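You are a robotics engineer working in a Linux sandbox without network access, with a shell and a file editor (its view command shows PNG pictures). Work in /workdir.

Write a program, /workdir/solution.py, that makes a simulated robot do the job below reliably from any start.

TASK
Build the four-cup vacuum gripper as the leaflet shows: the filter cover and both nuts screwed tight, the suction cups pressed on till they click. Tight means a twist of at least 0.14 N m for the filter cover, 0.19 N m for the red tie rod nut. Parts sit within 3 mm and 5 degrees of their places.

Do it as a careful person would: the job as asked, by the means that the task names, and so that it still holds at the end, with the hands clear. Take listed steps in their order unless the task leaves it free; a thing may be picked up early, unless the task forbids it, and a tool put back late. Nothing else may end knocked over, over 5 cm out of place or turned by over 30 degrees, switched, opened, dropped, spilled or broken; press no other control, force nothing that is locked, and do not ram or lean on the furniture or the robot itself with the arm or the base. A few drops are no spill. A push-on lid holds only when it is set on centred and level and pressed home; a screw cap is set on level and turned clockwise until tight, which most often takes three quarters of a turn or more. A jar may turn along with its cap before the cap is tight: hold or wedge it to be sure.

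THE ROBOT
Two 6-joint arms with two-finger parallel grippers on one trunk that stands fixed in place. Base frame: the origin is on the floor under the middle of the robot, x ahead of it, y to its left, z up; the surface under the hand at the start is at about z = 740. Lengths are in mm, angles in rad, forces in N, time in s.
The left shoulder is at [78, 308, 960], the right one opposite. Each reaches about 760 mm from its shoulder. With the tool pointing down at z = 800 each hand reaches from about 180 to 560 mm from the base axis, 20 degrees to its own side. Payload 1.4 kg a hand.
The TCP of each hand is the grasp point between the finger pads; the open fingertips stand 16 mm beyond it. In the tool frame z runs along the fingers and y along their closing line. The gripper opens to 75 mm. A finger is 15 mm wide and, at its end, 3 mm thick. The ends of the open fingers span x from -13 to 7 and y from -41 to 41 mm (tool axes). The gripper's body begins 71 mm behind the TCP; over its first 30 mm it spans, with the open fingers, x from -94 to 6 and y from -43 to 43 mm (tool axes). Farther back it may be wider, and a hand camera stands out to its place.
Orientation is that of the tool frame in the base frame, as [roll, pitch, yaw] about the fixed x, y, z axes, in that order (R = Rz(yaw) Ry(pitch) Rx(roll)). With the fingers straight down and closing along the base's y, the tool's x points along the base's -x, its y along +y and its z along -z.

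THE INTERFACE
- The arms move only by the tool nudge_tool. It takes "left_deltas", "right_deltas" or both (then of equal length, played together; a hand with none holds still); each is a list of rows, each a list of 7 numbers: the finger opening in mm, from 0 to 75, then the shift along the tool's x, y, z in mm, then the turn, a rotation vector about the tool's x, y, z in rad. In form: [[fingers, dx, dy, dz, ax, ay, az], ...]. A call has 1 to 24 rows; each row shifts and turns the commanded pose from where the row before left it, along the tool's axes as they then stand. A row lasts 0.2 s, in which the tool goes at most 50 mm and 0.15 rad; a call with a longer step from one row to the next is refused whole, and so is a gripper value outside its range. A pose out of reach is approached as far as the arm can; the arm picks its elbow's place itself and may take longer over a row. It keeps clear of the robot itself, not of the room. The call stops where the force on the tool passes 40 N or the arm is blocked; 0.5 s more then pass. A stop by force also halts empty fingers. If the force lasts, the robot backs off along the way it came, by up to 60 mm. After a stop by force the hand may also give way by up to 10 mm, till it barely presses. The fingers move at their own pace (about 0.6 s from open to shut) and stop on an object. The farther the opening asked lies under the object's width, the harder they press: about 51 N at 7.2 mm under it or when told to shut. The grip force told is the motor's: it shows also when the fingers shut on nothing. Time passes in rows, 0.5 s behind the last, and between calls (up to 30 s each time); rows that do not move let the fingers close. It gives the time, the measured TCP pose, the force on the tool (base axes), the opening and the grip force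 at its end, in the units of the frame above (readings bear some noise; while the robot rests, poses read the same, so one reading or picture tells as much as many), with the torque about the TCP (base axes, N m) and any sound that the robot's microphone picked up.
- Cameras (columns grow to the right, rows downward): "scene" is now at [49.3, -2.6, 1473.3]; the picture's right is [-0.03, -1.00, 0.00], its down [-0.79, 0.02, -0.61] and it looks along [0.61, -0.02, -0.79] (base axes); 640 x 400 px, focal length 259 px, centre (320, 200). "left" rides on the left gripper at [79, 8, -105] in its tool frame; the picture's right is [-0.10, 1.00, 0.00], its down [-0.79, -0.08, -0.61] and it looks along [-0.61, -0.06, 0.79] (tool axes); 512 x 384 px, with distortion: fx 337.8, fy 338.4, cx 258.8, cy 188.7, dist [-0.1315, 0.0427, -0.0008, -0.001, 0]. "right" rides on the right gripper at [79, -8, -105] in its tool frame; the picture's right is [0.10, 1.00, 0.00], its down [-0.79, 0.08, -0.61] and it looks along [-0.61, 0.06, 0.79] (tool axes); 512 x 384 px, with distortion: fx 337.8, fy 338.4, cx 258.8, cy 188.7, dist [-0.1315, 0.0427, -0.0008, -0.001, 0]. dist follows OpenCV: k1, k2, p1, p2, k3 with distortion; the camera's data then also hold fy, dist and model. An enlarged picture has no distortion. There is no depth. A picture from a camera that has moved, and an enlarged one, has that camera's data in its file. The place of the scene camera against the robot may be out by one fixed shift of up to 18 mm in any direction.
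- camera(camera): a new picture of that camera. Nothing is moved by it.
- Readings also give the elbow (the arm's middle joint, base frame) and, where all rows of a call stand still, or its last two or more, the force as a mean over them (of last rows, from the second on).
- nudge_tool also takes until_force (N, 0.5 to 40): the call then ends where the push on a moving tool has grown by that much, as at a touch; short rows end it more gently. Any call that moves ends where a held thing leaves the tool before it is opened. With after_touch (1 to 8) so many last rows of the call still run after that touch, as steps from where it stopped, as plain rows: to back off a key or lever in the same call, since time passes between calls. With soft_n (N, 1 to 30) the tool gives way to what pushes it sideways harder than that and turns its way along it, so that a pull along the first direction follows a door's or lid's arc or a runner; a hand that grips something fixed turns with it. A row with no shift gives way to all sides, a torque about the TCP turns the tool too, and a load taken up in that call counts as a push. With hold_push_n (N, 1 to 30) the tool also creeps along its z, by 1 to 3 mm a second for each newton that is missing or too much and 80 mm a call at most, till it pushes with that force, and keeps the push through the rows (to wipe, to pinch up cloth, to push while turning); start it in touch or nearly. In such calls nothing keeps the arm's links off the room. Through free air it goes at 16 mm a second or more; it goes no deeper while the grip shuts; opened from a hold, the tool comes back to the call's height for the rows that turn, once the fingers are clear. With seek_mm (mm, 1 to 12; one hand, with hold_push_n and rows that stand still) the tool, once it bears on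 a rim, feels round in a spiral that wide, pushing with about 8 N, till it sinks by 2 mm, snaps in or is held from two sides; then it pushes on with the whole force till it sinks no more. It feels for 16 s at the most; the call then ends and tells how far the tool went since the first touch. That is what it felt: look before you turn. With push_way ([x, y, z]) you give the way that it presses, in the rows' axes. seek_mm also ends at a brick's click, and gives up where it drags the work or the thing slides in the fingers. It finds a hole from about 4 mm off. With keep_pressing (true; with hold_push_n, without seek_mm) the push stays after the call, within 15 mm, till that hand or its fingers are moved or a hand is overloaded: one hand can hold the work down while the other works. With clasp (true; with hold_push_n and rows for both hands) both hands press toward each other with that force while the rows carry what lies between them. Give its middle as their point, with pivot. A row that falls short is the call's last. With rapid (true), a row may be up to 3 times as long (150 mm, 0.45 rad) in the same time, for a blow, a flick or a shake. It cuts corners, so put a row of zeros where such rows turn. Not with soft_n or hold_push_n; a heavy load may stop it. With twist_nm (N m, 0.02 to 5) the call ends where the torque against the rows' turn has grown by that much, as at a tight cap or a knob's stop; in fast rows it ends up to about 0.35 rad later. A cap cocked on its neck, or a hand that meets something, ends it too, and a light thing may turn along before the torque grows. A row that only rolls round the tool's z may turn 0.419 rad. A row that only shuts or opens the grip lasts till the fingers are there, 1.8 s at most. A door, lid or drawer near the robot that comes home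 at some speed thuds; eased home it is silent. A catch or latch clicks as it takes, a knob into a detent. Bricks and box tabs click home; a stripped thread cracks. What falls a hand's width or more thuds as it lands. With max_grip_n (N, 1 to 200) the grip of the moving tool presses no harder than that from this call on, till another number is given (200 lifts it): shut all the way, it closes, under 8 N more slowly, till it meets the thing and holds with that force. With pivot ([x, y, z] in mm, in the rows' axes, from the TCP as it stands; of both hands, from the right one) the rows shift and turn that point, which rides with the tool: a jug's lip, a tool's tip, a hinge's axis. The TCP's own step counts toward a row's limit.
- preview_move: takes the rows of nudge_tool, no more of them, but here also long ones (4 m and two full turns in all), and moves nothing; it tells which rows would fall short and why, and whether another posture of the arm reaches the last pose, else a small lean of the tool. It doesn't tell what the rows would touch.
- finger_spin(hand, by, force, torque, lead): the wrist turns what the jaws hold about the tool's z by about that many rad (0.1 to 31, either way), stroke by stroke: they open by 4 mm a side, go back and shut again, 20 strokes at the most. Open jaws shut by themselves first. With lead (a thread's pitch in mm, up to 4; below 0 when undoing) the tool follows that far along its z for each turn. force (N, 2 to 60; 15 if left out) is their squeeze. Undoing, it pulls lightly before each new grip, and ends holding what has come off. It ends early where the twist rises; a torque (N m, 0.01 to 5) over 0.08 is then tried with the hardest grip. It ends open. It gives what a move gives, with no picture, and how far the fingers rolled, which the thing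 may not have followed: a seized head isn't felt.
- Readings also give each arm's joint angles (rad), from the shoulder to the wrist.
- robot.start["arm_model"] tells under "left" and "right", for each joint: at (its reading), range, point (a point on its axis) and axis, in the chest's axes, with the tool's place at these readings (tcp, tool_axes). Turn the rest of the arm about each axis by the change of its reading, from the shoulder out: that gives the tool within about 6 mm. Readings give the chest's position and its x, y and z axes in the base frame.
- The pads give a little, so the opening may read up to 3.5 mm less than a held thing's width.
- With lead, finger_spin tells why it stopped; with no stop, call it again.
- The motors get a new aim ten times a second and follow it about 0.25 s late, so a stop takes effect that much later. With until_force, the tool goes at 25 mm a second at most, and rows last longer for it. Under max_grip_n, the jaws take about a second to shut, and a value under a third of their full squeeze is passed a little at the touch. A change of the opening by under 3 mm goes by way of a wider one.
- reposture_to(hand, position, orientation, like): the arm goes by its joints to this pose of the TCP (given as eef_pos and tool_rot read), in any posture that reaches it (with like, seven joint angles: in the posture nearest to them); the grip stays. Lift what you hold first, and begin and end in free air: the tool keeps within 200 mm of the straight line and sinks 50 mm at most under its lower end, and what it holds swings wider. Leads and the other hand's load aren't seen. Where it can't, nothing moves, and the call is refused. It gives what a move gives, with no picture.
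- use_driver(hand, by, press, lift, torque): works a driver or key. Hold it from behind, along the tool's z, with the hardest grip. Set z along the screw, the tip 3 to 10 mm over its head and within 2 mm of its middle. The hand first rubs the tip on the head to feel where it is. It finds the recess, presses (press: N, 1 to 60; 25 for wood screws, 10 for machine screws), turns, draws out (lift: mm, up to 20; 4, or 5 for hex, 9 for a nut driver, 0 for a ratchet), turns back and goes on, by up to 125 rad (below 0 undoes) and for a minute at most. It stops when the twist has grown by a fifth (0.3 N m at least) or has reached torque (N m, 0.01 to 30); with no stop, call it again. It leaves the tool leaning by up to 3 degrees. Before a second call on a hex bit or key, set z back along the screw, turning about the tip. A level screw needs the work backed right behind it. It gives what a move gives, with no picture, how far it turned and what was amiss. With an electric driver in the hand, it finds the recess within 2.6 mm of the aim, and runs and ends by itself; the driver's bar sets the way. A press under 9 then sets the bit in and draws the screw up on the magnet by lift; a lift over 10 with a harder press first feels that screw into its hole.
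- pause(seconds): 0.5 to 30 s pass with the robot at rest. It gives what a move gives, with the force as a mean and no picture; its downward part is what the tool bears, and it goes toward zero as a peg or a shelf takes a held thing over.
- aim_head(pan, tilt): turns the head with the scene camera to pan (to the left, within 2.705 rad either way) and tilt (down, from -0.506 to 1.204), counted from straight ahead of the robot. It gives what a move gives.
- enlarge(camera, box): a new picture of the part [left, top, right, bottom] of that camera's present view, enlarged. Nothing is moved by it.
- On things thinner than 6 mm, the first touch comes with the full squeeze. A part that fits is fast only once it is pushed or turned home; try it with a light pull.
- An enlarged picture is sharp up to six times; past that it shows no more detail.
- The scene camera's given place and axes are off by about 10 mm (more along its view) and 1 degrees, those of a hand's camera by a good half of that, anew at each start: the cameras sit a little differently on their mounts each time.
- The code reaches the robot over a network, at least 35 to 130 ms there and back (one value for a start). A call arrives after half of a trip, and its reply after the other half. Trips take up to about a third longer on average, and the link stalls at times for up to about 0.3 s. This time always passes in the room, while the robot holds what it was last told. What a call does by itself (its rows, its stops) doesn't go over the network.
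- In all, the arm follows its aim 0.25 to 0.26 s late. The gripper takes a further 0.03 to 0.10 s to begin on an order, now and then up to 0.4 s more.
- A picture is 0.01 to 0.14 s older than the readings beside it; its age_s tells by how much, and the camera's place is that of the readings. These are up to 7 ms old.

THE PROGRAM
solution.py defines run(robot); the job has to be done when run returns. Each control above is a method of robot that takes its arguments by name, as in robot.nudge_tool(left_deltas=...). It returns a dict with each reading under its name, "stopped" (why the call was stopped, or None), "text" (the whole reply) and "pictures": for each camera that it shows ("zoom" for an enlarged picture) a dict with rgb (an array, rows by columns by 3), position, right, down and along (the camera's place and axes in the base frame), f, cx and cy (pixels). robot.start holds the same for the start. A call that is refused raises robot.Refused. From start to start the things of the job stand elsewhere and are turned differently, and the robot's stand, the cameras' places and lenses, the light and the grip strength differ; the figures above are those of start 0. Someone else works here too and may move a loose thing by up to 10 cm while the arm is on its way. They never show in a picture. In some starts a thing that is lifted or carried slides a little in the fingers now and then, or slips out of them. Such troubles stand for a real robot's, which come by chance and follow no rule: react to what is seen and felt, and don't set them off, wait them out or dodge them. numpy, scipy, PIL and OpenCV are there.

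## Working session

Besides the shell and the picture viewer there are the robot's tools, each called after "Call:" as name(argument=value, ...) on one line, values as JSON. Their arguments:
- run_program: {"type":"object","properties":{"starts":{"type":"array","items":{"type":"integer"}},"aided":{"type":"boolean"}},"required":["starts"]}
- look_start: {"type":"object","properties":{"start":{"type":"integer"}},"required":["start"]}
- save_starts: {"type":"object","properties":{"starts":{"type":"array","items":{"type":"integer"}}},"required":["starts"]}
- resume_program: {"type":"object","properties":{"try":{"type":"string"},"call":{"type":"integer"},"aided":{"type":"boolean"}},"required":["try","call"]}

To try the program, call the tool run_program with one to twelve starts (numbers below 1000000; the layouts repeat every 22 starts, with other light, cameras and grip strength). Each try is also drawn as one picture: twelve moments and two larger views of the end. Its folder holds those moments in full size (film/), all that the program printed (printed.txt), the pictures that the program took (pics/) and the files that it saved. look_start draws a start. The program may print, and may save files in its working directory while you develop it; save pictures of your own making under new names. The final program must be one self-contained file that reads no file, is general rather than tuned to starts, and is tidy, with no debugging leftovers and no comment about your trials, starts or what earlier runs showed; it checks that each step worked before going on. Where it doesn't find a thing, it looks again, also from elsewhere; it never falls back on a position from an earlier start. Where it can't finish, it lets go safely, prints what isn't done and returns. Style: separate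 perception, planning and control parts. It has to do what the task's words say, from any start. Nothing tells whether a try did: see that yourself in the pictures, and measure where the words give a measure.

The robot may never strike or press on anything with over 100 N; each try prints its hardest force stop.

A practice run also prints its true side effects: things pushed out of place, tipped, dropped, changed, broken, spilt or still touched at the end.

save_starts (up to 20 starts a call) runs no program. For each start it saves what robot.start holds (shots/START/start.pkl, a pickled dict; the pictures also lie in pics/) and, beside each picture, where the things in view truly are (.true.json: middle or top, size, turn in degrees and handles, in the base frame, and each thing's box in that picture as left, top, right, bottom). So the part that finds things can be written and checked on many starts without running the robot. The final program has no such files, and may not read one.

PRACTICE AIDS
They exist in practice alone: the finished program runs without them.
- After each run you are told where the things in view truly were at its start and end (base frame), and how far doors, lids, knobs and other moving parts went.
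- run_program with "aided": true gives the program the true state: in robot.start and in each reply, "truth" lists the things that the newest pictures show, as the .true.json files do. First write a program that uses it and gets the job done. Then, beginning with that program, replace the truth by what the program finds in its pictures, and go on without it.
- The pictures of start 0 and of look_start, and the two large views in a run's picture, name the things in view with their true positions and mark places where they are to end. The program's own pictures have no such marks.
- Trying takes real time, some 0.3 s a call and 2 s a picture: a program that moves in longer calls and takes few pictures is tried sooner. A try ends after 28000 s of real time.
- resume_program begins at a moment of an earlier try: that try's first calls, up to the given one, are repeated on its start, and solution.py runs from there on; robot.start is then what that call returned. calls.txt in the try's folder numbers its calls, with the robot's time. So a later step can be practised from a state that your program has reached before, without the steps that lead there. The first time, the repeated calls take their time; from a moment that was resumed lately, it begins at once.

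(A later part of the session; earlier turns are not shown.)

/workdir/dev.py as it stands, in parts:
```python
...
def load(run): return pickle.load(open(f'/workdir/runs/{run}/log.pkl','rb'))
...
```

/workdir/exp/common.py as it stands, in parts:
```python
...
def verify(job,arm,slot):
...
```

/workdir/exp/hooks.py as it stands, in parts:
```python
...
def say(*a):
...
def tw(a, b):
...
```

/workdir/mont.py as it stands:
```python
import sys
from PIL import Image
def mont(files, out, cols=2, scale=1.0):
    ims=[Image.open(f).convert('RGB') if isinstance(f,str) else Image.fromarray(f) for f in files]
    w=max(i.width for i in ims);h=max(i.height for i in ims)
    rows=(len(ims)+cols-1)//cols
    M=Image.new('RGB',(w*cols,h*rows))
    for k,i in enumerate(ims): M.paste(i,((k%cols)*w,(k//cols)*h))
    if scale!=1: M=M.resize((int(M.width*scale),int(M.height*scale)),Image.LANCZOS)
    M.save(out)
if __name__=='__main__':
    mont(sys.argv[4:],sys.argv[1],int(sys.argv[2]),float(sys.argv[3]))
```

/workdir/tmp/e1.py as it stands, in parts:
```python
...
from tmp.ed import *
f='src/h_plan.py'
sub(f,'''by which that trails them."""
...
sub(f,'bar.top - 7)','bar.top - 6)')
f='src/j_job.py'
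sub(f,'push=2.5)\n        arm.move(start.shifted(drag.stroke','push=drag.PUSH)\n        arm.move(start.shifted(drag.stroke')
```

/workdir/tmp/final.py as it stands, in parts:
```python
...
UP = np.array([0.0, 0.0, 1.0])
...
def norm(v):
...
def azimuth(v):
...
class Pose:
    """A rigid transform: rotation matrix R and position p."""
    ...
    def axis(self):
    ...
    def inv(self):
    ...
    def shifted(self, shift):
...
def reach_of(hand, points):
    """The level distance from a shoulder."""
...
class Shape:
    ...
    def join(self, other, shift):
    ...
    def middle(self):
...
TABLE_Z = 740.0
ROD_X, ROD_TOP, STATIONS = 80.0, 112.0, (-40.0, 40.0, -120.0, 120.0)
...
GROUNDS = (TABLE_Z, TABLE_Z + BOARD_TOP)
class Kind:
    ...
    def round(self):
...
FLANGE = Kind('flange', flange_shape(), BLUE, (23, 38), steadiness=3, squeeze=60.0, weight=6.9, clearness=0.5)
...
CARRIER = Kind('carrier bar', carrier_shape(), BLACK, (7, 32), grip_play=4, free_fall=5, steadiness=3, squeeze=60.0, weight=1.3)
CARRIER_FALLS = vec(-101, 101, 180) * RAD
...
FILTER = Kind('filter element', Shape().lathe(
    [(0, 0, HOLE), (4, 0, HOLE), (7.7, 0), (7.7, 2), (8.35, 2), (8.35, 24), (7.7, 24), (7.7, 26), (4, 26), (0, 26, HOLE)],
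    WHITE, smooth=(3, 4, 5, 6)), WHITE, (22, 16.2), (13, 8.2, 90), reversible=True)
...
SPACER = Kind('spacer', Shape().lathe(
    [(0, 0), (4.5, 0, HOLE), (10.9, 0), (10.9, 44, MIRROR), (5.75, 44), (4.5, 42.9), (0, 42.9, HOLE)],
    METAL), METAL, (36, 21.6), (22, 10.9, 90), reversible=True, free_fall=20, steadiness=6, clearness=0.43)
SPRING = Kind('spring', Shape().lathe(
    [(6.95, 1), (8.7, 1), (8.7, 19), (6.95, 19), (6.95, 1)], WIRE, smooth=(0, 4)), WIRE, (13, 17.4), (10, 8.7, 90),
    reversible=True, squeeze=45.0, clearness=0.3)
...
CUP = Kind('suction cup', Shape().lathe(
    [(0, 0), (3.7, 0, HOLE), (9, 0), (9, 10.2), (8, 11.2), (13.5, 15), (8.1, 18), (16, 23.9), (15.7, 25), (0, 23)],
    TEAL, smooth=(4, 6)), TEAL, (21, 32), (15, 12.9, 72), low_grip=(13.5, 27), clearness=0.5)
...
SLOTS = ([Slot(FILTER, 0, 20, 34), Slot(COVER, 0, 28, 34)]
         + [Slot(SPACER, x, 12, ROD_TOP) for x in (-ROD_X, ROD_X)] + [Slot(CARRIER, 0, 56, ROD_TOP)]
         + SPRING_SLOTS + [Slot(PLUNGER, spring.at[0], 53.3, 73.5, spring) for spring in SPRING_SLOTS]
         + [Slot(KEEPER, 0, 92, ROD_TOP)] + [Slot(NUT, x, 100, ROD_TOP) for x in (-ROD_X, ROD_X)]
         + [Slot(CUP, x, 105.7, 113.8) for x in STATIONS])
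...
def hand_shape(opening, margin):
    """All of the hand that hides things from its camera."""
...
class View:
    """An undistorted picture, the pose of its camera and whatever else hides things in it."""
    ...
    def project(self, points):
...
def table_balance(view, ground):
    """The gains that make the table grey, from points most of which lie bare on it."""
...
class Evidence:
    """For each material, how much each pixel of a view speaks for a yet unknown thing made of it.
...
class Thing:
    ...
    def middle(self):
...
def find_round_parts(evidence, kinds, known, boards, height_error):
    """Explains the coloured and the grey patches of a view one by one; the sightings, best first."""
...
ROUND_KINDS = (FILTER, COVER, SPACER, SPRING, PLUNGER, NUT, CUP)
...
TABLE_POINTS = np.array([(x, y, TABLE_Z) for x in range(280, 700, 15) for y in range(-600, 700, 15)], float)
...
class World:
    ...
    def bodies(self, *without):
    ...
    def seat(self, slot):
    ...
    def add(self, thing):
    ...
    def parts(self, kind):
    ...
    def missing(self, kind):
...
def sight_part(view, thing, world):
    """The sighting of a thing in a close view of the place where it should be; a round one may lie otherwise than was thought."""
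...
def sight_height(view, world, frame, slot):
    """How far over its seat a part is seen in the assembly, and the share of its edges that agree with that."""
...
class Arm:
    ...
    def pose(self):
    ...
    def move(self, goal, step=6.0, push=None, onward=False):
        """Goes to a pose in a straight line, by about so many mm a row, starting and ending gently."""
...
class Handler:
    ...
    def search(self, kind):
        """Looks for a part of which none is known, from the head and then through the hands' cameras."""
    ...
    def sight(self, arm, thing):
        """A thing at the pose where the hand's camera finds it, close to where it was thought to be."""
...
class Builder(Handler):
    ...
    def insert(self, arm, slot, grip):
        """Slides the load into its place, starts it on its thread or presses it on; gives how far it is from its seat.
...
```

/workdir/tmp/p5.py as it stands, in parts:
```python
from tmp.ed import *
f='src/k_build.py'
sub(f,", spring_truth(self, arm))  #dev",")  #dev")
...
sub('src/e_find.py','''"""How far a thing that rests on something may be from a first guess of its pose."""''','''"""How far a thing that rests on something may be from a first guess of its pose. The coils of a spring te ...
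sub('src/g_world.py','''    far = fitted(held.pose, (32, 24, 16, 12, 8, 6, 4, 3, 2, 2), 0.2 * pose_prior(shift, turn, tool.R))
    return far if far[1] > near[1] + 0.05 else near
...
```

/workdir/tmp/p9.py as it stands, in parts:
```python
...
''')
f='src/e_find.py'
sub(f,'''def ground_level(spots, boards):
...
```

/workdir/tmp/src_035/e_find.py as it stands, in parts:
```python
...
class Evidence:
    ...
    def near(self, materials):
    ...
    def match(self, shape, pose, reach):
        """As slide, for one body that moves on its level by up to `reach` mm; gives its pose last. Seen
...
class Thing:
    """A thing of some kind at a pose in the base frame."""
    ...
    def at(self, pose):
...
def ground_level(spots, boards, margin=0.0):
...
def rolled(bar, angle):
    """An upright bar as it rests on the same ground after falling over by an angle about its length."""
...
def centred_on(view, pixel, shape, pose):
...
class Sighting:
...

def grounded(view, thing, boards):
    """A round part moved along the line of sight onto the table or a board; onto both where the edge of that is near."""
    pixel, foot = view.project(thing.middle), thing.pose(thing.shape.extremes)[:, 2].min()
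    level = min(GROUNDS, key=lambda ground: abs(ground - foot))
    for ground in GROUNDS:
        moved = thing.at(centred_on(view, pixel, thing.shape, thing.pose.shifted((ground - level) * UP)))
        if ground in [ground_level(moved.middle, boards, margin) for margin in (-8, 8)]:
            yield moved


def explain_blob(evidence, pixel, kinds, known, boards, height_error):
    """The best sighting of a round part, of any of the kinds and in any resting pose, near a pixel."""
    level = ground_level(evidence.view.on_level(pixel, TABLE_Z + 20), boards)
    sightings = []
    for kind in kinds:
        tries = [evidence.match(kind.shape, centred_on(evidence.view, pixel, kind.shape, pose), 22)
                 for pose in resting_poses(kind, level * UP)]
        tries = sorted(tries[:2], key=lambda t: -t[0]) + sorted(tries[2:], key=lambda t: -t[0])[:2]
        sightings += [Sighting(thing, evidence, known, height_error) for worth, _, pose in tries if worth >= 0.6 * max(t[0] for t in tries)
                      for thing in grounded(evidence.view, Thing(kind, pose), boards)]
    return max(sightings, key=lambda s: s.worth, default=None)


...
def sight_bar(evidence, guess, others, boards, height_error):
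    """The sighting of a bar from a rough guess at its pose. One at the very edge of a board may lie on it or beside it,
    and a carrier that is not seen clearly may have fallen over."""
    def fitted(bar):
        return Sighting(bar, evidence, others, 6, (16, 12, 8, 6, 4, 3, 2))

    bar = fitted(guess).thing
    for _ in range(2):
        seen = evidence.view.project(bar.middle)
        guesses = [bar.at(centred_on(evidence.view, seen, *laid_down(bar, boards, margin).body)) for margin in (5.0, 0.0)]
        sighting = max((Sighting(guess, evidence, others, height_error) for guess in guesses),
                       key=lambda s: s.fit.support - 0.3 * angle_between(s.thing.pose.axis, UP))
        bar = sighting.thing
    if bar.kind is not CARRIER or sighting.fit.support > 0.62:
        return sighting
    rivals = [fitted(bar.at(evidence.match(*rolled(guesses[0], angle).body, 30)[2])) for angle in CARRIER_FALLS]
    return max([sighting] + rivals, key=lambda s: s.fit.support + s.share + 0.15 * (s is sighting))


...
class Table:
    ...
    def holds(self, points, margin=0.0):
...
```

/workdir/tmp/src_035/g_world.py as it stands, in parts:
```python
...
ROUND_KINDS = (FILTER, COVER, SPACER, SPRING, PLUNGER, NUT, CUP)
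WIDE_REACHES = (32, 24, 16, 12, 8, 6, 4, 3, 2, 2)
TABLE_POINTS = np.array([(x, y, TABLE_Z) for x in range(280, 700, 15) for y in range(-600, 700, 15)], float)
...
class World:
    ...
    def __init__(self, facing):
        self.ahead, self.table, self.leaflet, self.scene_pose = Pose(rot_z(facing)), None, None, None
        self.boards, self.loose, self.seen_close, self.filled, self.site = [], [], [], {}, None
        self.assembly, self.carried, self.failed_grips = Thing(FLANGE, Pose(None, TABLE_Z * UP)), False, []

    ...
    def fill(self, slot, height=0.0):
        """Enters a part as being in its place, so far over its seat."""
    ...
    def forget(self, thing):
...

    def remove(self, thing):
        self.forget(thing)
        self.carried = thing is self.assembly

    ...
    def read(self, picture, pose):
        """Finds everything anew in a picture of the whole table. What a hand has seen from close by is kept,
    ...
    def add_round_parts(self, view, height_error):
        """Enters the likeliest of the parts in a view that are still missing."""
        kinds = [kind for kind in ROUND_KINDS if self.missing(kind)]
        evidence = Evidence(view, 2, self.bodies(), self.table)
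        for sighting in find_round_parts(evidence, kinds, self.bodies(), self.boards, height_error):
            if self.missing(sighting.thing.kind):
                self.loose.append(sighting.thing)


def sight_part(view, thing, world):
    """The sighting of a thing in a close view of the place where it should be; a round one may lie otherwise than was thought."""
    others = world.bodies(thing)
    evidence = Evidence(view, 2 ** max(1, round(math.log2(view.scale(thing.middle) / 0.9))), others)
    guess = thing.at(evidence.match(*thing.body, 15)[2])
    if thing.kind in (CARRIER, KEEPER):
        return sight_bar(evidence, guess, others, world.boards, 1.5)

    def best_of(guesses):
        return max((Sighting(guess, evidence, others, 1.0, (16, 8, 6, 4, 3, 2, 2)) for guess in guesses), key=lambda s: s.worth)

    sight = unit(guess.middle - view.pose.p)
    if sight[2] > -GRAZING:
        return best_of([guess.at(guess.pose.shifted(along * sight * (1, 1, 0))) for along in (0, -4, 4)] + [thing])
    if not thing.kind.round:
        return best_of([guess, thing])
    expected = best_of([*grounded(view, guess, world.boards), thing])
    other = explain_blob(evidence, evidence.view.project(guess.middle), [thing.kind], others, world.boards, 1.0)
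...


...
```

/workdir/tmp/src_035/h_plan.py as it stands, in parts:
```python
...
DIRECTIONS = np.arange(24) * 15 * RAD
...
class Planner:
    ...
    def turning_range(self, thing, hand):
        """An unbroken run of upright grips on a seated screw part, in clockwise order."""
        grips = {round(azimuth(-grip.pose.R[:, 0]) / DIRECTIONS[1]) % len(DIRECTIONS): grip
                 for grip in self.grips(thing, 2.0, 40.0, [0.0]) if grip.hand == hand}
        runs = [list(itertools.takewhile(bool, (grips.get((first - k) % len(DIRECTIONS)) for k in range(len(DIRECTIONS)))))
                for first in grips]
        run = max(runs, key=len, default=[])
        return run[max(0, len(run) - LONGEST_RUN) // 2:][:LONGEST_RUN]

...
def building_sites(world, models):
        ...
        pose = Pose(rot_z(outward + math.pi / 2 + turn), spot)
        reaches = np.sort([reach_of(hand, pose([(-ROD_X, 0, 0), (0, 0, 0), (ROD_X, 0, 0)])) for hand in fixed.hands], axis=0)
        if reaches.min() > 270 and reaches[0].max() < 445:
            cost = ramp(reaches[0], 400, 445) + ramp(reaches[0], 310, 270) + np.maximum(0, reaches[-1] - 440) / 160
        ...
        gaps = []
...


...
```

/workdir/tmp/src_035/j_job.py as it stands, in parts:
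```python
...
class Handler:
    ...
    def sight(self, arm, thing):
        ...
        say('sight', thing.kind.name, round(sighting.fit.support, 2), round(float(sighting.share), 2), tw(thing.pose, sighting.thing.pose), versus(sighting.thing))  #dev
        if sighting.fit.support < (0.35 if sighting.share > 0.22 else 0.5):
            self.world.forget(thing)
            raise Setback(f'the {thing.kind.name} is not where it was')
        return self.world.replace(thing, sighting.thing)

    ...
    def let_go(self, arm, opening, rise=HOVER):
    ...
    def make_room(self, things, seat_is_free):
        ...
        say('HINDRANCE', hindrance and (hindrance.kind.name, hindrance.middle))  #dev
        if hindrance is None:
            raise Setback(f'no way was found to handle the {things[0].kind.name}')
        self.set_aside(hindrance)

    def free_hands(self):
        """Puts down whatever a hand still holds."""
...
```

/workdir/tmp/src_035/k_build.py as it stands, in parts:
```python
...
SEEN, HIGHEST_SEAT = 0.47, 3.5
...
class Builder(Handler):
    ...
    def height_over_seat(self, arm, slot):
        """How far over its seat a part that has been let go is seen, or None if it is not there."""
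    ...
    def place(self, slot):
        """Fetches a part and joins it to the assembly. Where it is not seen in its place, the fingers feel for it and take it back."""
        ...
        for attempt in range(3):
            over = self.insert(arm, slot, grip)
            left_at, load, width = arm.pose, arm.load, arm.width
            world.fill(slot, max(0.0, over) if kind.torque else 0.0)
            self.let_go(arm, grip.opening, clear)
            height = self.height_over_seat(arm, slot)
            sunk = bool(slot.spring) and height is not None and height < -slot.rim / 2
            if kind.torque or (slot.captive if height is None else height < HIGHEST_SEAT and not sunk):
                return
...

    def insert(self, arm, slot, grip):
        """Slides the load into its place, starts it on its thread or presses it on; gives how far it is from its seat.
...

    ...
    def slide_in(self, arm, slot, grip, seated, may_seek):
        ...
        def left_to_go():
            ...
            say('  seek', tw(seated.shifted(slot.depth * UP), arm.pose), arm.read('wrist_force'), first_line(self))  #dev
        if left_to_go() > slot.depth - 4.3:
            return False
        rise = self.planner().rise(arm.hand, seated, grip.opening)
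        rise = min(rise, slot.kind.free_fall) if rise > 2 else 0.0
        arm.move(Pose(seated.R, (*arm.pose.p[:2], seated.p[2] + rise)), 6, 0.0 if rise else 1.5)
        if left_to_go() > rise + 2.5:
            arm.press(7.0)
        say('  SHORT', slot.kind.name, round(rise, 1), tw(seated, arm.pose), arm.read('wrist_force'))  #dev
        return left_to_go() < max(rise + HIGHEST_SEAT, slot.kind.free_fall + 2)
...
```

```bash
cd /workdir && grep -h -B1 "is not where it was" runs/03[0-5]_*/log.txt | grep " sight " | sed -E 's/ +/ /g; s/\[ /[/g' | cut -c1-150; echo; grep -h VERIFY runs/03[2-5]_*/log.txt | python3 -c "
import sys,re,collections
d=collections.defaultdict(list)
for l in sys.stdin:
    m=re.search(r'VERIFY ([a-z ]+) (-?[\d.]+) ([\d.]+)',l); d[m[1]].append(float(m[3]))
import numpy as np
for k,v in d.items(): print(k,len(v),np.percentile(v,[0,2,10,50]).round(2))
"; ./py tmp/x.py | head -12
```

```text
[692 1108s] sight spring 0.34 0.21 [-6.54 2.8 0.3 ] [-1.2 -0.4 -4.7] TRUE[7.7 17.1 0.2] tilt90 yaw103.0
[722 1152s] sight spring 0.36 0.19 [-6.84 1.93 0.22] [-1.2 -0.4 -5.3] TRUE[7.8 17.8 0.3] tilt90 yaw103.0
[524 772s] sight spacer 0.0 0.0 [40.79 -304.28 -10.51] [34.9 -84. -35.5] TRUE[-62. 230. -12.] tilt90 yaw-36.0
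[574 902s] sight spring 0.0 0.0 [446.24 -4.3 -8. ] [-0. -0.1 0. ] TRUE[-246. 47. 0.] tilt0 yaw83.0
[117 172s] sight suction cup 0.0 0.0 [1740.1 2280.82 0.01] [0.1 0. -0. ] 
[751 1189s] sight spring 0.0 0.0 [-10666.47 14744.16 -23884.96] [84.7 -57.5 -85.1] TRUE[10159.2 -14560. 23942.3] tilt0 yaw164.0
[782 1234s] sight spring 0.38 0.13 [-1.46 0.87 -0.12] [0.7 0.3 -1.1] TRUE[-14.5 -5.8 0.3] tilt90 yaw-75.0
[813 1278s] sight spring 0.33 0.16 [-3.82 0.36 0.32] [-2.6 -1.1 -1.4] TRUE[-12.7 -5.5 0.5] tilt90 yaw-75.0
[843 1323s] sight spring 0.38 0.18 [-2.14 0.91 0.2 ] [-1.1 -0.4 0.7] TRUE[-14.4 -6.1 0.3] tilt90 yaw-75.0
[873 1368s] sight spring 0.4 0.16 [-2.23 0.75 0.06] [-0.7 -0.3 0.5] TRUE[-14.3 -5.8 0.4] tilt90 yaw-75.0
[903 1412s] sight spring 0.35 0.16 [-3.67 0.87 0.78] [-4.7 -1.8 -0.7] TRUE[-12.7 -5.8 0.4] tilt90 yaw-75.0
[933 1456s] sight spring 0.31 0.17 [-4.19 -0.22 0.5 ] [-3.1 -1.2 -1.4] TRUE[-12.7 -5. 0.4] tilt90 yaw-75.0
[632 998s] sight spring 0.46 0.22 [-15.79 8.86 -0.29] [3. -1.3 -89.9] TRUE[13.9 -12. 0.1] tilt90 yaw-72.0
[651 984s] sight spring 0.0 0.0 [-6.51 -18.84 0. ] [0. 0. 0.] TRUE[7.3 16.9 -1. ] tilt90 yaw-70.0
[446 698s] sight carrier bar 0.27 0.13 [-15.85 -2.97 -0.16] [-0. 0. 0.4] TRUE[12.6 -4.6 -3.8] tilt102 yaw-7.0
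[467 716s] sight carrier bar 0.25 0.09 [-13.07 -2.53 -0.84] [0.1 0.1 -0.7] TRUE[7.1 -4.7 -3.2] tilt102 yaw-7.0
[489 736s] sight carrier bar 0.26 0.08 [-16.47 -2.72 0.13] [0. -0. 0.] TRUE[10.6 -4.5 -4.1] tilt102 yaw-7.0
[511 756s] sight carrier bar 0.25 0.04 [-6.69 -6.31 -0.1 ] [0.1 -0. -1.5] TRUE[0.9 -0.9 -3.9] tilt102 yaw-7.0
[532 774s] sight carrier bar 0.25 0.11 [-19.03 -2.26 -0.9 ] [-0.1 0.2 -0.1] TRUE[15.2 -5.3 -3.1] tilt102 yaw-7.0
[553 795s] sight carrier bar 0.24 0.08 [-16.34 -2.35 0.06] [0.2 -0.1 -0.8] TRUE[10.6 -4.8 -4.1] tilt102 yaw-7.0
[745 1235s] sight spring 0.46 0.16 [-0.02 -0.16 0. ] [-0.3 0.1 -0.1] TRUE[-16.7 -0.2 -1. ] tilt90 yaw-30.0
[118 208s] sight suction cup 0.04 -0.53 [22.87 18.6 0.1 ] [0. -0. -0.] 
[650 1093s] sight spring 0.03 -0.34 [19.73 10.6 0. ] [-0. -0. -0.] TRUE[35.2 80.7 -0. ] tilt0 yaw121.0
[752 1200s] sight spring 0.14 -0.21 [-0.99 -0.92 0.07] [-0.1 -0.4 0.4] TRUE[140.6 -612.7 67.3] tilt0 yaw31.0
[1017 1593s] sight spring 0.19 -0.1 [5.2 -10.53 -0.34] [0. -1.1 5.1] TRUE[47.7 -64.9 66.5] tilt90 yaw118.0
[1093 1705s] sight spring 0.13 -0.12 [-13.26 -7.23 -0.21] [-0. -1.1 0.5] TRUE[67.1 236.4 66.3] tilt90 yaw118.0
[1179 1836s] sight spring 0.2 -0.11 [5.8 10.97 -0.58] [0.1 -3.2 5.3] TRUE[46.7 -36.1 66.3] tilt90 yaw118.0
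[172 260s] sight spring 0.48 0.2 [-1.12 0.11 0. ] [0.1 0.5 0. ] TRUE[16.3 -4.4 -0. ] tilt0 yaw79.0
[99 173s] sight suction cup 0.03 -0.48 [15.82 19.1 0.01] [0. -0. -0.] 

filter element 23 [0.8  0.8  0.82 0.9 ]
filter cover 414 [0.67 0.74 0.78 0.82]
spacer 45 [0.5  0.51 0.53 0.65]
carrier bar 22 [0.74 0.75 0.8  0.85]
spring 83 [0.25 0.62 0.66 0.74]
plunger 76 [0.65 0.7  0.74 0.81]
keeper bar 19 [0.65 0.67 0.72 0.78]
nut 704 [0.67 0.68 0.7  0.74]
suction cup 70 [0.77 0.77 0.81 0.84]
[437.27 202.09 740.01] -81.39384280398244
[-80.   0. 100.] left 366 [-22.51  14.67   3.75] [60, 45, 30, 15, 0, -15, -30, -45, -60, -75] 16
[ 0.35  0.2   0.39  0.24  0.46  0.31 -0.33 -0.33 -0.96 -0.96 -0.1  -0.1   0.44  0.3   0.37  0.23]
[-80.   0. 100.] right 686 [22.83 16.87 -3.29] [] 16
[-1. -1. -1. -1. -1. -1. -1. -1. -1. -1. -1. -1. -1. -1. -1. -1.]
[ 80.   0. 100.] left 428 [-22.51  14.67   3.75] [90, 75, 60] 6
[ 0.1  -0.11  0.22  0.06  0.12  0.12 -0.72 -0.72 -0.58 -0.58  0.25  0.18  0.21  0.05  0.09 -0.13]
[ 80.   0. 100.] right 575 [22.83 16.87 -3.29] [] 6
[-1.   -1.   -1.   -1.   -1.   -1.   -1.   -1.   -1.   -1.   -0.98 -1.   -1.   -1.   -1.   -1.  ]
[('suction cup', array([300.,  65., 752.])), ('suction cup', array([581., -44., 760.])), ('suction cup', array([ 326., -306.,  753.])), ('suction cup', array([ 367., -166.,  761.])), ('nut', array([639., -90., 756.]))]
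37 1004
```

```bash
cd /workdir && cat > tmp/y.py <<'EOF'
import sys; sys.path.insert(0,'/workdir')
from dev import *
from tmp.x import st
import dev
for f in sys.argv[1:]:
    d=pickle.load(open(f,'rb')); w,M=st(f); pic=dict(d['picture'],rgb=d['picture']['rgb'].astype(np.float32))
    view=View(pic,w.scene_pose); view=View(pic,view.pose,table_balance(view,w.ahead(TABLE_POINTS)))
    w.loose=[t for t in w.loose if not t.kind.round]
    kinds=[k for k in ROUND_KINDS if w.missing(k)]
    ev=Evidence(view,2,w.bodies(),w.table)
    out=find_round_parts(ev,kinds,w.bodies(),w.boards,0.5)
    print(f[5:], ' | '.join(f"{s.thing.kind.name[:6]} {s.worth:.0f} {s.share:.2f} {s.fit.support:.2f} {'L' if s.thing.lying else 'U'}{s.thing.middle[:2].round().astype(int)}" for s in out if s.thing.kind in (SPRING,SPACER,FILTER)),flush=True)
EOF
ls runs/035_start68/*scan.pkl runs/035_start77/*scan.pkl runs/035_start79/*scan.pkl runs/035_start70/*scan.pkl | tr '\n' ' '; nproc
```

```text
runs/035_start68/v0012_scan.pkl runs/035_start68/v0099_scan.pkl runs/035_start68/v0547_scan.pkl runs/035_start68/v0661_scan.pkl runs/035_start68/v0739_scan.pkl runs/035_start68/v0749_scan.pkl runs/035_start68/v0763_scan.pkl runs/035_start68/v0773_scan.pkl runs/035_start68/v0855_scan.pkl runs/035_start68/v0865_scan.pkl runs/035_start68/v0946_scan.pkl runs/035_start68/v0956_scan.pkl runs/035_start68/v1029_scan.pkl runs/035_start68/v1039_scan.pkl runs/035_start68/v1104_scan.pkl runs/035_start68/v1114_scan.pkl runs/035_start70/v0012_scan.pkl runs/035_start70/v0106_scan.pkl runs/035_start70/v0183_scan.pkl runs/035_start70/v0774_scan.pkl runs/035_start70/v0866_scan.pkl runs/035_start77/v0012_scan.pkl runs/035_start77/v0100_scan.pkl runs/035_start77/v0409_scan.pkl runs/035_start77/v0419_scan.pkl runs/035_start77/v0481_scan.pkl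 runs/035_start77/v0491_scan.pkl runs/035_start77/v0501_scan.pkl runs/035_start77/v0511_scan.pkl runs/035_start77/v0521_scan.pkl runs/035_start79/v0019_scan.pkl runs/035_start79/v0110_scan.pkl runs/035_start79/v0140_scan.pkl runs/035_start79/v0463_scan.pkl runs/035_start79/v0491_scan.pkl 2
```

```bash
cd /workdir && (./py tmp/y.py runs/035_start68/v0099_scan.pkl runs/035_start68/v0739_scan.pkl runs/035_start68/v0946_scan.pkl runs/035_start68/v1104_scan.pkl runs/035_start70/v0183_scan.pkl > tmp/y1.txt &  ./py tmp/y.py runs/035_start77/v0409_scan.pkl runs/035_start77/v0491_scan.pkl runs/035_start79/v0463_scan.pkl runs/035_start79/v0491_scan.pkl runs/035_start63/v1126_scan.pkl > tmp/y2.txt; wait); cat tmp/y1.txt tmp/y2.txt | cut -c1-420; grep -E "SETBACK|SURVEY|HINDR" runs/035_start77/log.txt runs/035_start79/log.txt | cut -c1-130 | head -30
```

```text
035_start68/v0099_scan.pkl spacer 1401 0.46 0.76 U[529 317] | spacer 1398 0.38 0.80 U[654 263] | spring 1022 0.66 0.76 U[ 594 -276] | spring 1012 0.63 0.77 U[645 -57] | spring 1009 0.71 0.75 U[ 459 -301] | filter 825 0.35 0.91 U[312 187] | spring 738 0.51 0.72 L[ 335 -392]
035_start68/v0739_scan.pkl 
035_start68/v0946_scan.pkl 
035_start68/v1104_scan.pkl 
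035_start70/v0183_scan.pkl spacer 1562 0.47 0.73 U[338 439] | spacer 1200 0.35 0.73 U[677 -20] | spring 1128 0.64 0.75 U[ 319 -396] | spring 1119 0.67 0.82 U[ 667 -345] | spring 984 0.61 0.65 U[331 524] | spring 937 0.60 0.71 U[ 459 -389] | filter 763 0.42 0.78 U[406 206]
035_start77/v0409_scan.pkl spring 876 0.57 0.74 U[ 557 -247] | spring 842 0.53 0.61 U[ 332 -408] | spring 837 0.53 0.68 U[ 689 -410] | spring 815 0.54 0.74 U[ 573 -157]
035_start77/v0491_scan.pkl spring 861 0.54 0.62 U[ 332 -409] | spring 834 0.55 0.75 U[ 573 -158] | spring 827 0.52 0.68 U[ 688 -410] | spring 759 0.56 0.66 U[ 559 -247]
035_start79/v0463_scan.pkl spring 1118 0.68 0.74 U[ 651 -415] | spring 1054 0.74 0.79 U[ 264 -125] | spring 936 0.62 0.69 U[ 480 -507] | spring 926 0.68 0.65 U[ 476 -384]
035_start79/v0491_scan.pkl spacer 1530 0.80 0.63 L[270 -84] | spring 1072 0.71 0.67 U[ 651 -416] | spring 1045 0.74 0.79 U[ 264 -125] | spring 972 0.63 0.71 U[ 480 -507] | spring 950 0.67 0.68 U[ 475 -384]
035_start63/v1126_scan.pkl 
runs/035_start77/log.txt:[12 6s] SURVEY missing [] TRUE[-12.5  -1.6   0. ] tilt0 yaw56.0
runs/035_start77/log.txt:[100 150s] SURVEY missing [] TRUE[-12.4  -1.6   0. ] tilt0 yaw56.0
runs/035_start77/log.txt:[398 603s] SETBACK the spacer has slipped out of the fingers
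runs/035_start77/log.txt:[409 609s] SURVEY missing [('spacer', 1)] TRUE[-12.5  -4.6  -0. ] tilt0 yaw-100.0
runs/035_start77/log.txt:[419 616s] SURVEY missing [('spacer', 1)] TRUE[-12.5  -4.6  -0. ] tilt0 yaw-100.0
runs/035_start77/log.txt:[425 630s] HINDRANCE ('suction cup', array([ 722.37, -201.04,  752.47]))
runs/035_start77/log.txt:[448 666s] HINDRANCE ('suction cup', array([ 642.77, -139.59,  752.48]))
runs/035_start77/log.txt:[470 702s] HINDRANCE None
runs/035_start77/log.txt:[470 702s] SETBACK no way was found to handle the spacer
runs/035_start77/log.txt:[481 710s] SURVEY missing [] TRUE[-12.5  -4.6  -0. ] tilt0 yaw-100.0
runs/035_start77/log.txt:[481 710s] HINDRANCE None
runs/035_start77/log.txt:[481 710s] SETBACK no way was found to handle the spacer
runs/035_start77/log.txt:[491 718s] SURVEY missing [] TRUE[-12.5  -4.6  -0. ] tilt0 yaw-100.0
runs/035_start77/log.txt:[491 718s] HINDRANCE None
runs/035_start77/log.txt:[491 718s] SETBACK no way was found to handle the spacer
runs/035_start77/log.txt:[501 726s] SURVEY missing [] TRUE[-12.5  -4.6  -0. ] tilt0 yaw-100.0
runs/035_start77/log.txt:[501 726s] HINDRANCE None
runs/035_start77/log.txt:[501 726s] SETBACK no way was found to handle the spacer
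runs/035_start77/log.txt:[511 734s] SURVEY missing [] TRUE[-12.5  -4.6  -0. ] tilt0 yaw-100.0
runs/035_start77/log.txt:[511 734s] HINDRANCE None
runs/035_start77/log.txt:[511 734s] SETBACK no way was found to handle the spacer
runs/035_start77/log.txt:[521 743s] SURVEY missing [] TRUE[-12.5  -4.6  -0. ] tilt0 yaw-100.0
runs/035_start77/log.txt:[521 743s] HINDRANCE None
runs/035_start77/log.txt:[521 743s] SETBACK no way was found to handle the spacer
runs/035_start79/log.txt:[19 5s] SURVEY missing [('spring', 1)] TRUE[16.7  8.9  0. ] tilt0 yaw-91.0
runs/035_start79/log.txt:[110 175s] SURVEY missing [('spring', 1)] TRUE[16.7  8.9 -0. ] tilt0 yaw-91.0
runs/035_start79/log.txt:[121 204s] SETBACK the arm was stopped on its way: stopped in row 8 (left hand): the held thing left the 
runs/035_start79/log.txt:[140 209s] SURVEY missing [('spacer', 1), ('spring', 1)] TRUE[16.7  8.9 -0. ] tilt0 yaw-91.0
runs/035_start79/log.txt:[463 700s] SURVEY missing [('spacer', 1)] TRUE[17.4  9.9  0. ] tilt0 yaw-119.0
runs/035_start79/log.txt:[473 725s] HINDRANCE None
```

```bash
cd /workdir && cat > tmp/y.py <<'EOF'
import sys; sys.path.insert(0,'/workdir')
from dev import *
from tmp.x import st
import dev
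for f in sys.argv[1:]:
    d=pickle.load(open(f,'rb')); w,M=st(f); h=d['hand']
    view=View(d['picture'],Pose(*d['pose']),d['state']['arms'][h]['balance'],[(hand_shape(d['width'],0.7),M[h].mount.inv())])
    last=w.loose.pop()
    kinds=[k for k in ROUND_KINDS if w.missing(k)]
    ev=Evidence(view,2,w.bodies(),w.table)
    out=find_round_parts(ev,kinds,w.bodies(),w.boards,1.0)
    print(f[5:], last.kind.name,last.middle[:2].round(),' | '.join(f"{s.thing.kind.name[:6]} {s.worth:.0f} {s.share:.2f} {s.fit.support:.2f} {'L' if s.thing.lying else 'U'}{s.thing.middle[:2].round().astype(int)} x{w.table.frame.inv()(s.thing.middle)[0]:.0f}" for s in out),flush=True)
EOF
for r in runs/03[0-5]_*; do ls $r | grep pkl | grep '^v' | awk -v r=$r '{ if (prev ~ /search/ && $0 !~ /search/) print r "/" prev; prev=$0 }'; done > tmp/sl.txt; wc -l tmp/sl.txt; (./py tmp/y.py $(awk 'NR%2' tmp/sl.txt) > tmp/y1.txt & ./py tmp/y.py $(awk 'NR%2==0' tmp/sl.txt) > tmp/y2.txt; wait); cat tmp/y1.txt tmp/y2.txt | sort | cut -c1-200
```

```text
9 tmp/sl.txt
031_start75/v0642_search.pkl spring [ 694. -290.] spring 1016 0.60 0.75 U[ 694 -290] x388
035_start68/v0719_search.pkl spring [252.  87.] spring 392 0.27 0.63 L[252  87] x-10 | spring 328 0.26 0.60 L[252  53] x-11
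035_start68/v0844_search.pkl plunger [ 590. -163.] 
035_start68/v0935_search.pkl plunger [ 459. -386.] 
035_start68/v1014_search.pkl spring [253.  86.] spring 352 0.28 0.63 L[253  86] x-10
035_start68/v1089_search.pkl spring [ 252. -218.] spring 324 0.31 0.50 L[ 252 -218] x-13
035_start68/v1176_search.pkl spring [254.  35.] spring 343 0.26 0.62 L[254  35] x-10 | spring 305 0.24 0.60 L[253  60] x-10
035_start77/v0425_search.pkl spacer [ 758. -150.] spacer 377 0.22 0.70 L[ 758 -150] x503
035_start79/v0473_search.pkl spacer [740. 180.] spacer 459 0.31 0.47 L[740 180] x512
```

```bash
cd /workdir && cat > tmp/p1.py <<'EOF'
import sys; sys.path.insert(0,'/workdir')
from tmp.ed import *
sub('src/h_plan.py','''        grips = {round(azimuth(-grip.pose.R[:, 0]) / DIRECTIONS[1]) % len(DIRECTIONS): grip
                 for grip in self.grips(thing, 2.0, 40.0, [0.0]) if grip.hand == hand}
        runs = [list(itertools.takewhile(bool, (grips.get((first - k) % len(DIRECTIONS)) for k in range(len(DIRECTIONS)))))
                for first in grips]
        run = max(runs, key=len, default=[])
''','''        for lift in (40.0, 20.0, 5.0):
            grips = {round(azimuth(-grip.pose.R[:, 0]) / DIRECTIONS[1]) % len(DIRECTIONS): grip
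                     for grip in self.grips(thing, 2.0, lift, [0.0]) if grip.hand == hand}
            runs = [list(itertools.takewhile(bool, (grips.get((first - k) % len(DIRECTIONS)) for k in range(len(DIRECTIONS)))))
                    for first in grips]
            run = max(runs, key=len, default=[])
            if len(run) > 4:
                break
''')
sub('src/h_plan.py','''        reaches = np.sort([reach_of(hand, pose([(-ROD_X, 0, 0), (0, 0, 0), (ROD_X, 0, 0)])) for hand in fixed.hands], axis=0)
''','''        screws = pose([(-ROD_X, 0, 0), (0, 0, 0), (ROD_X, 0, 0)])
        reaches = np.sort([reach_of(hand, models[hand].place.inv()(screws)) for hand in fixed.hands], axis=0)
''')
cut('src/e_find.py','def grounded','def explain_blob','''def grounded(view, thing, boards):
    """A round part moved along the line of sight onto the table or a board; onto both where the edge of that is near.
    One that stands on the table is some way off the boards."""
    pixel, foot = view.project(thing.middle), thing.pose(thing.shape.extremes)[:, 2].min()
    level = min(GROUNDS, key=lambda ground: abs(ground - foot))
    moved = [thing.at(centred_on(view, pixel, thing.shape, thing.pose.shifted((ground - level) * UP))) for ground in GROUNDS]
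    for margins in [(-4,)] * (not thing.lying) + [(-8, 8)]:
        resting = [part for part, ground in zip(moved, GROUNDS) if ground in [ground_level(part.middle, boards, margin) for margin in margins]]
        if resting:
            return resting
    return moved


''')
sub('src/g_world.py','best_of([*grounded(view, guess, world.boards), thing])','best_of(grounded(view, guess, world.boards) + grounded(view, thing, world.boards))')
sub('src/e_find.py','''    rivals = [fitted(bar.at(evidence.match(*rolled(guesses[0], angle).body, 30)[2])) for angle in CARRIER_FALLS]
    return max([sighting] + rivals, key=lambda s: s.fit.support + s.share + 0.15 * (s is sighting))
''','''    falls = [bar.at(evidence.match(*rolled(guesses[0], angle).body, 30)[2]) for angle in CARRIER_FALLS]
    rivals = [rival for rival, fall in zip(map(fitted, falls), falls) if abs(rival.thing.middle[2] - fall.middle[2]) < 8 and rival.fit.support > 0.45]
    return max([sighting] + rivals, key=lambda s: s.fit.support + s.share + 0.15 * (s is sighting))
''')
sub('src/g_world.py','''self.assembly, self.carried, self.failed_grips = Thing(FLANGE, Pose(None, TABLE_Z * UP)), False, []''','''self.assembly, self.carried, self.failed_grips, self.doubted = Thing(FLANGE, Pose(None, TABLE_Z * UP)), False, [], []''')
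sub('src/g_world.py','''    def remove(self, thing):''','''    def doubt(self, thing):
        """Forgets a part that may never have been there; only a clear sighting brings it back."""
        self.forget(thing)
        self.doubted.append(thing)

    def remove(self, thing):''')
sub('src/g_world.py','''            if self.missing(sighting.thing.kind):
                self.loose.append(sighting.thing)
''','''            thing = sighting.thing
            doubted = any(other.kind is thing.kind and norm(other.middle - thing.middle) < 25 for other in self.doubted)
            if self.missing(thing.kind) and self.table.holds(thing.middle) and sighting.worth > CLEAR_WORTH * doubted:
                self.loose.append(thing)
''')
sub('src/g_world.py','WIDE_REACHES = (','CLEAR_WORTH = 550\nWIDE_REACHES = (')
sub('src/j_job.py','''        if sighting.fit.support < (0.35 if sighting.share > 0.22 else 0.5):
            self.world.forget(thing)
''','''        if sighting.fit.support + min(sighting.share, 0.22) < (0.42 if thing.kind.round else 0.57) and sighting.fit.support < 0.5:
            self.world.doubt(thing)
''')
sub('src/j_job.py','''        if hindrance is None:
''','''        if hindrance is None:
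            for thing in things:
                if thing.kind.round and thing not in self.world.seen_close:
                    self.world.doubt(thing)
''')
sub('src/k_build.py','''            over = self.insert(arm, slot, grip)
''','''            try:
                over = self.insert(arm, slot, grip)
            except Setback:
                if arm.load or not self.has_dropped_in(arm, slot, grip, clear):
                    raise
                return
''')
sub('src/k_build.py','''    def insert(self, arm, slot, grip):''','''    def has_dropped_in(self, arm, slot, grip, clear):
        """Whether a part that has slipped out of the fingers over its place has fallen into it."""
        self.let_go(arm, grip.opening, max(0.0, grip.pose.p[2] + clear - arm.pose.p[2]))
        height = None if slot.kind is CUP else self.height_over_seat(arm, slot)
        if height is not None and abs(height) < HIGHEST_SEAT:
            self.world.fill(slot)
        return slot in self.world.filled

    def insert(self, arm, slot, grip):''')
sub('src/k_build.py','''        if left_to_go() > slot.depth - 4.3:
            return False
''','''        if left_to_go() > slot.depth - 4.3:
            return False
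        if not slot.kind.round:
            arm.move(Pose(seated.R, (*arm.pose.p[:2], seated.p[2] + slot.depth - 14)), 2)
            say('  stage', tw(seated.shifted(slot.depth * UP), arm.pose), arm.read('wrist_force'))  #dev
            if left_to_go() > slot.depth - 9:
                return False
''')
EOF
./py tmp/p1.py; cat py mk.sh; grep -n "import\|exec" dev.py | head; tmp/lg.sh 035_start71 330 520 150 | grep -v "assembly 0.[6-9]" | tail -42
```

```text
#!/bin/bash
cd /workdir; PYTHONPATH=/workdir:$PYTHONPATH OMP_NUM_THREADS=1 OPENBLAS_NUM_THREADS=1 exec python3 "$@"
#!/bin/bash
cat "$@" > /workdir/solution.py
1:import sys,pickle,glob,os,time
2:import numpy as np
5:    exec(compile(open(_f).read(),_f,'exec'),globals())
6:from mont import mont
18:import io
20:exec(_h[_h.index('KINDS = {'):_h.index('def resumed')])
397 before [0. 0. 0.] [-0.58 -0.48 0.18] [0.2 0.2 -0.1]
398 tap [-0.57 -0.33 -5.02] [0.1 0.1 -0.] [0.6, -0.1, -0.2]
399 SHORT spacer 0.0 [-0.84 0.1 0.41] [-0. 0. -0.] [0.3, -0.8, 1.6]
404 VERIFY spacer 0.3 0.7 TRUE[4.3 -2.1 -0.7] tilt0 yaw-19.0
404 CHECKPOINT before carrier bar 0.0
404 PLAN carrier bar [431.79 372.74 766.13] l dir-5 lean6 sl6 op49 > l dir-92 lean6 sl6 op49 0.3 final
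407 sight carrier bar 0.87 0.32 [-43.64 -42.59 19.58] [175.6 -12.6 0.3] TRUE[21.9 -5.9 16.2] tilt0 yaw-4.0
407 PLAN DRAG [388.12 328.91 749.75] left 0 [4.04 64.87 -0.] [0.5 0. -0.87] [390.36 364.84 751.75] 176 0 drag
410 sight carrier bar 0.39 0.6 [-27.4 -9.78 9.88] [3.3 -0.5 2.4] TRUE[49.1 2.8 6.4] tilt0 yaw-4.0
435 SURVEY missing [] TRUE[5.4 -1. -0.] tilt0 yaw-93.0
435 PLAN carrier bar [400.49 324.55 766.15] l dir-4 lean6 sl6 op49 > l dir-92 lean6 sl6 op49 0.3 final
438 sight carrier bar 0.9 0.72 [-0.31 -1.22 0.56] [0.3 0.1 -0.] TRUE[9.8 -0.2 -0.7] tilt0 yaw-4.0
441 at grip [0.01 0.34 0.08] [-0.1 -0.1 -0.]
445 load 0.85 [0.34 0.08 -0.23] [-0.7 -0. -0.] at [-0.31 0.08 10.32] 31.6 TRUE[10.3 -1.3 -1.3] tilt1 yaw-4.0
450 load 0.88 [0.13 0.06 -0.05] [-0.3 -0.3 -0.1] at [-0.18 0.14 10.27] 31.6 TRUE[6.4 -0.5 -1.] tilt1 yaw-93.0
454 before [0. 0. 0.] [-0.6 0.34 3.15] [-0. 0.1 0.1]
455 tap [1.78 -1.27 1.08] [-0.4 -0.4 0.3] [0.4, -1.2, 0.2]
461 load 0.88 [-0.09 -0.04 0.16] [-0.1 0.3 0.1] at [-0.27 0.1 10.43] 31.6 TRUE[5. -0.7 -1.1] tilt0 yaw-93.0
465 before [0.5 -0.25 0.] [0.62 -1.37 1.03] [-0.1 0. -0.2]
466 tap [0.38 -0.5 0.48] [-0.1 -0.5 0.1] [0.6, -1.1, 2.0]
472 load 0.88 [-0.05 -0.01 0.03] [-0. -0. 0.] at [-0.32 0.09 10.47] 31.6 TRUE[5. -1.3 -1.8] tilt0 yaw-93.0
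476 before [0.75 0.5 0.] [0.52 0.7 0.84] [-0.1 0.2 -0.2]
477 tap [0.06 0.22 0.56] [-0.1 -0.1 0.1] [1.0, -2.4, 3.5]
478 seek [-1.22 -1.41 -4.61] [-1.1 -1.7 2.] [1.1, -0.2, -2.4] 
480 SHORT carrier bar 0.0 [-0.68 -1. 44.97] [-0.8 -1.4 1.6] [-2.0, 0.8, 24.2]
486 assembly 0.16 458 [-18.81 4.12 -0.01] [-0. 0. -2.6] TRUE[-34.7 46.3 45.] tilt2 yaw-91.0
486 SETBACK the flange is not where it was
490 load 0.67 [1.27 0.29 -0.98] [-0. 5.2 -0.2] at [1.17 0.27 9.57] 31.6 TRUE[13.8 -2.1 0.7] tilt5 yaw0.0
490 put down 0.0
491 again [-26.31 -15.2 -17.55] [-2.2 5.9 -0.8]
492 again [-25.74 -15.38 -17.] [-2.8 5.5 -0.6]
494 SETBACK the hand does not get where it should
501 load 0.74 [-3.41 1.71 -2.54] [18.2 -3.5 -3.6] at [-2.36 0.75 5.85] 32.8 TRUE[12.2 2.8 1.9] tilt21 yaw15.0
501 put down 1.6468269705925422
502 again [29.64 -11.82 -15.32] [-4.7 -8.1 1.]
503 again [27.97 -11.44 -14.52] [-4.5 -7.7 0.7]
505 SETBACK the hand does not get where it should
509 load 0.62 [2.31 0.19 0.6] [-0.6 1.6 -0.3] at [-0.15 0.97 6.44] 27.6 TRUE[5.6 6.4 8.2] tilt57 yaw74.0
509 put down 0.0
510 again [-13.08 28.91 -2.65] [7.6 3.4 0.4]
511 again [-11.85 26.55 -2.38] [6.8 3.1 0.4]
513 SETBACK the hand does not get where it should
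```

```bash
cd /workdir && cat > tmp/y.py <<'EOF'
import sys; sys.path.insert(0,'/workdir')
from dev import *
from tmp.x import st
def load(f):
    d=pickle.load(open(f,'rb')); w,M=st(f); h=d['hand']
    return w,View(d['picture'],Pose(*d['pose']),d['state']['arms'][h]['balance'],[(hand_shape(d['width'],0.7),M[h].mount.inv())])
if __name__=='__main__' and sys.argv[1]=='a':
  for f,k in [('035_start71/v0407_sight.pkl',CARRIER)]+[(f[5:],CARRIER) for f in sorted(glob.glob('runs/034_start49/v04[4-9]*sight.pkl'))[:2]]+[(f[5:],SPRING) for f in sorted(glob.glob('runs/035_start68/v0[56]*sight.pkl'))]:
    w,view=load('runs/'+f)
    if not w.parts(k): continue
    t=min(w.parts(k),key=lambda t:norm(view.project(t.middle)-view.size/2))
    s=sight_part(view,t,w); print(f,t.middle.round(1),s.thing.middle.round(1),s.thing.pose.axis.round(2),round(s.fit.support,2),round(float(s.share),2),flush=True)
elif __name__=='__main__':
  res=collections.defaultdict(list)
  for r in (54,73,64,67,70,79,80,81):
    seen=set()
    for f in sorted(glob.glob(f'runs/035_start{r}/*verify.pkl'))[::-1]:
        n=len(pickle.load(open(f,'rb'))['state']['filled'])
        if n in seen or n>=16: continue
        seen.add(n); w,view=load(f); slot=SLOTS[n]
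        if not view.holds(view.project(w.seat(slot).middle),20): continue
        h,s=sight_height(view,w,w.assembly.pose,slot); res[slot.kind.name].append((round(float(h)),round(s,2)))
  for k,v in res.items(): print(k,v)
EOF
(./py tmp/y.py a > tmp/y1.txt 2>&1 & ./py tmp/y.py b > tmp/y2.txt 2>&1; wait); cat tmp/y1.txt tmp/y2.txt | sed 's/np.float64//g' | cut -c1-500
```

```text
035_start71/v0407_sight.pkl [431.8 372.7 766.1] [412.6 360.2 766.1] [-0. -0.  1.] 0.17 -0.41
034_start49/v0446_sight.pkl [440.2 334.6 766. ] [434.1 322.8 763.1] [-0.13 -0.97 -0.21] 0.75 0.61
034_start49/v0449_sight.pkl [434.1 322.8 763.1] [436.1 323.1 760.7] [-0.13 -0.97 -0.21] 0.83 0.69
035_start68/v0504_sight.pkl [ 594.2 -275.8  758. ] [ 595.  -275.9  758. ] [-0.  0.  1.] 0.53 0.31
035_start68/v0550_sight.pkl [644.9 -57.  750. ] [644.2 -58.  750. ] [ 0. -0.  1.] 0.54 0.43
035_start68/v0569_sight.pkl [311.1 166.1 750. ] [313.4 170.6 750. ] [-0.    0.01  1.  ] 0.55 0.61
035_start68/v0574_sight.pkl [313.4 170.6 750. ] [312.2 168.5 750. ] [-0.    0.01  1.  ] 0.54 0.41
035_start68/v0602_sight.pkl [ 335.3 -392.4  748.7] [ 335.2 -387.5  748.5] [0.02 1.   0.01] 0.66 0.32
035_start68/v0621_sight.pkl [310.1 165.3 750. ] [308.6 166.2 750. ] [-0.01  0.01  1.  ] 0.56 0.53
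035_start68/v0625_sight.pkl [308.6 166.2 750. ] [306.8 164.7 750. ] [0.   0.01 1.  ] 0.54 0.4
plunger [(0, 0.0), (0, 0.0), (0, 0.0), (9, 0.45), (0, 0.0), (0, 0.0), (0, 0.0), (-11, 0.53), (-12, 0.34), (15, 0.55), (0, 0.0), (-11, 0.56), (5, 0.84), (15, 0.5)]
spring [(0, 0.0), (0, 0.0), (11, 0.18), (0, 0.0), (0, 0.0), (4, 0.22), (0, 0.0), (0, 0.0), (4, 0.28), (0, 0.0), (0, 0.0), (2, 0.26), (10, 0.32), (0, 0.0), (6, 0.22), (2, 0.36), (10, 0.37), (1, 0.31), (0, 0.0), (0, 0.0), (3, 0.35), (0, 0.49), (5, 0.26), (9, 0.36)]
carrier bar [(-1, 0.22), (7, 0.12), (0, 0.14), (3, 0.11), (18, 0.11)]
spacer [(8, 0.12), (15, 0.16), (0, 0.0), (10, 0.2), (7, 0.12), (17, 0.12), (0, 0.11), (11, 0.2), (16, 0.23), (12, 0.15), (20, 0.29), (4, 0.12), (8, 0.11)]
filter cover [(9, 0.29), (3, 0.3), (3, 0.27), (3, 0.24), (2, 0.26), (5, 0.26), (8, 0.31), (4, 0.27)]
keeper bar [(0, 0.27), (5, 0.59), (19, 0.32)]
nut [(0, 0.17), (3, 0.35), (0, 0.25)]
```

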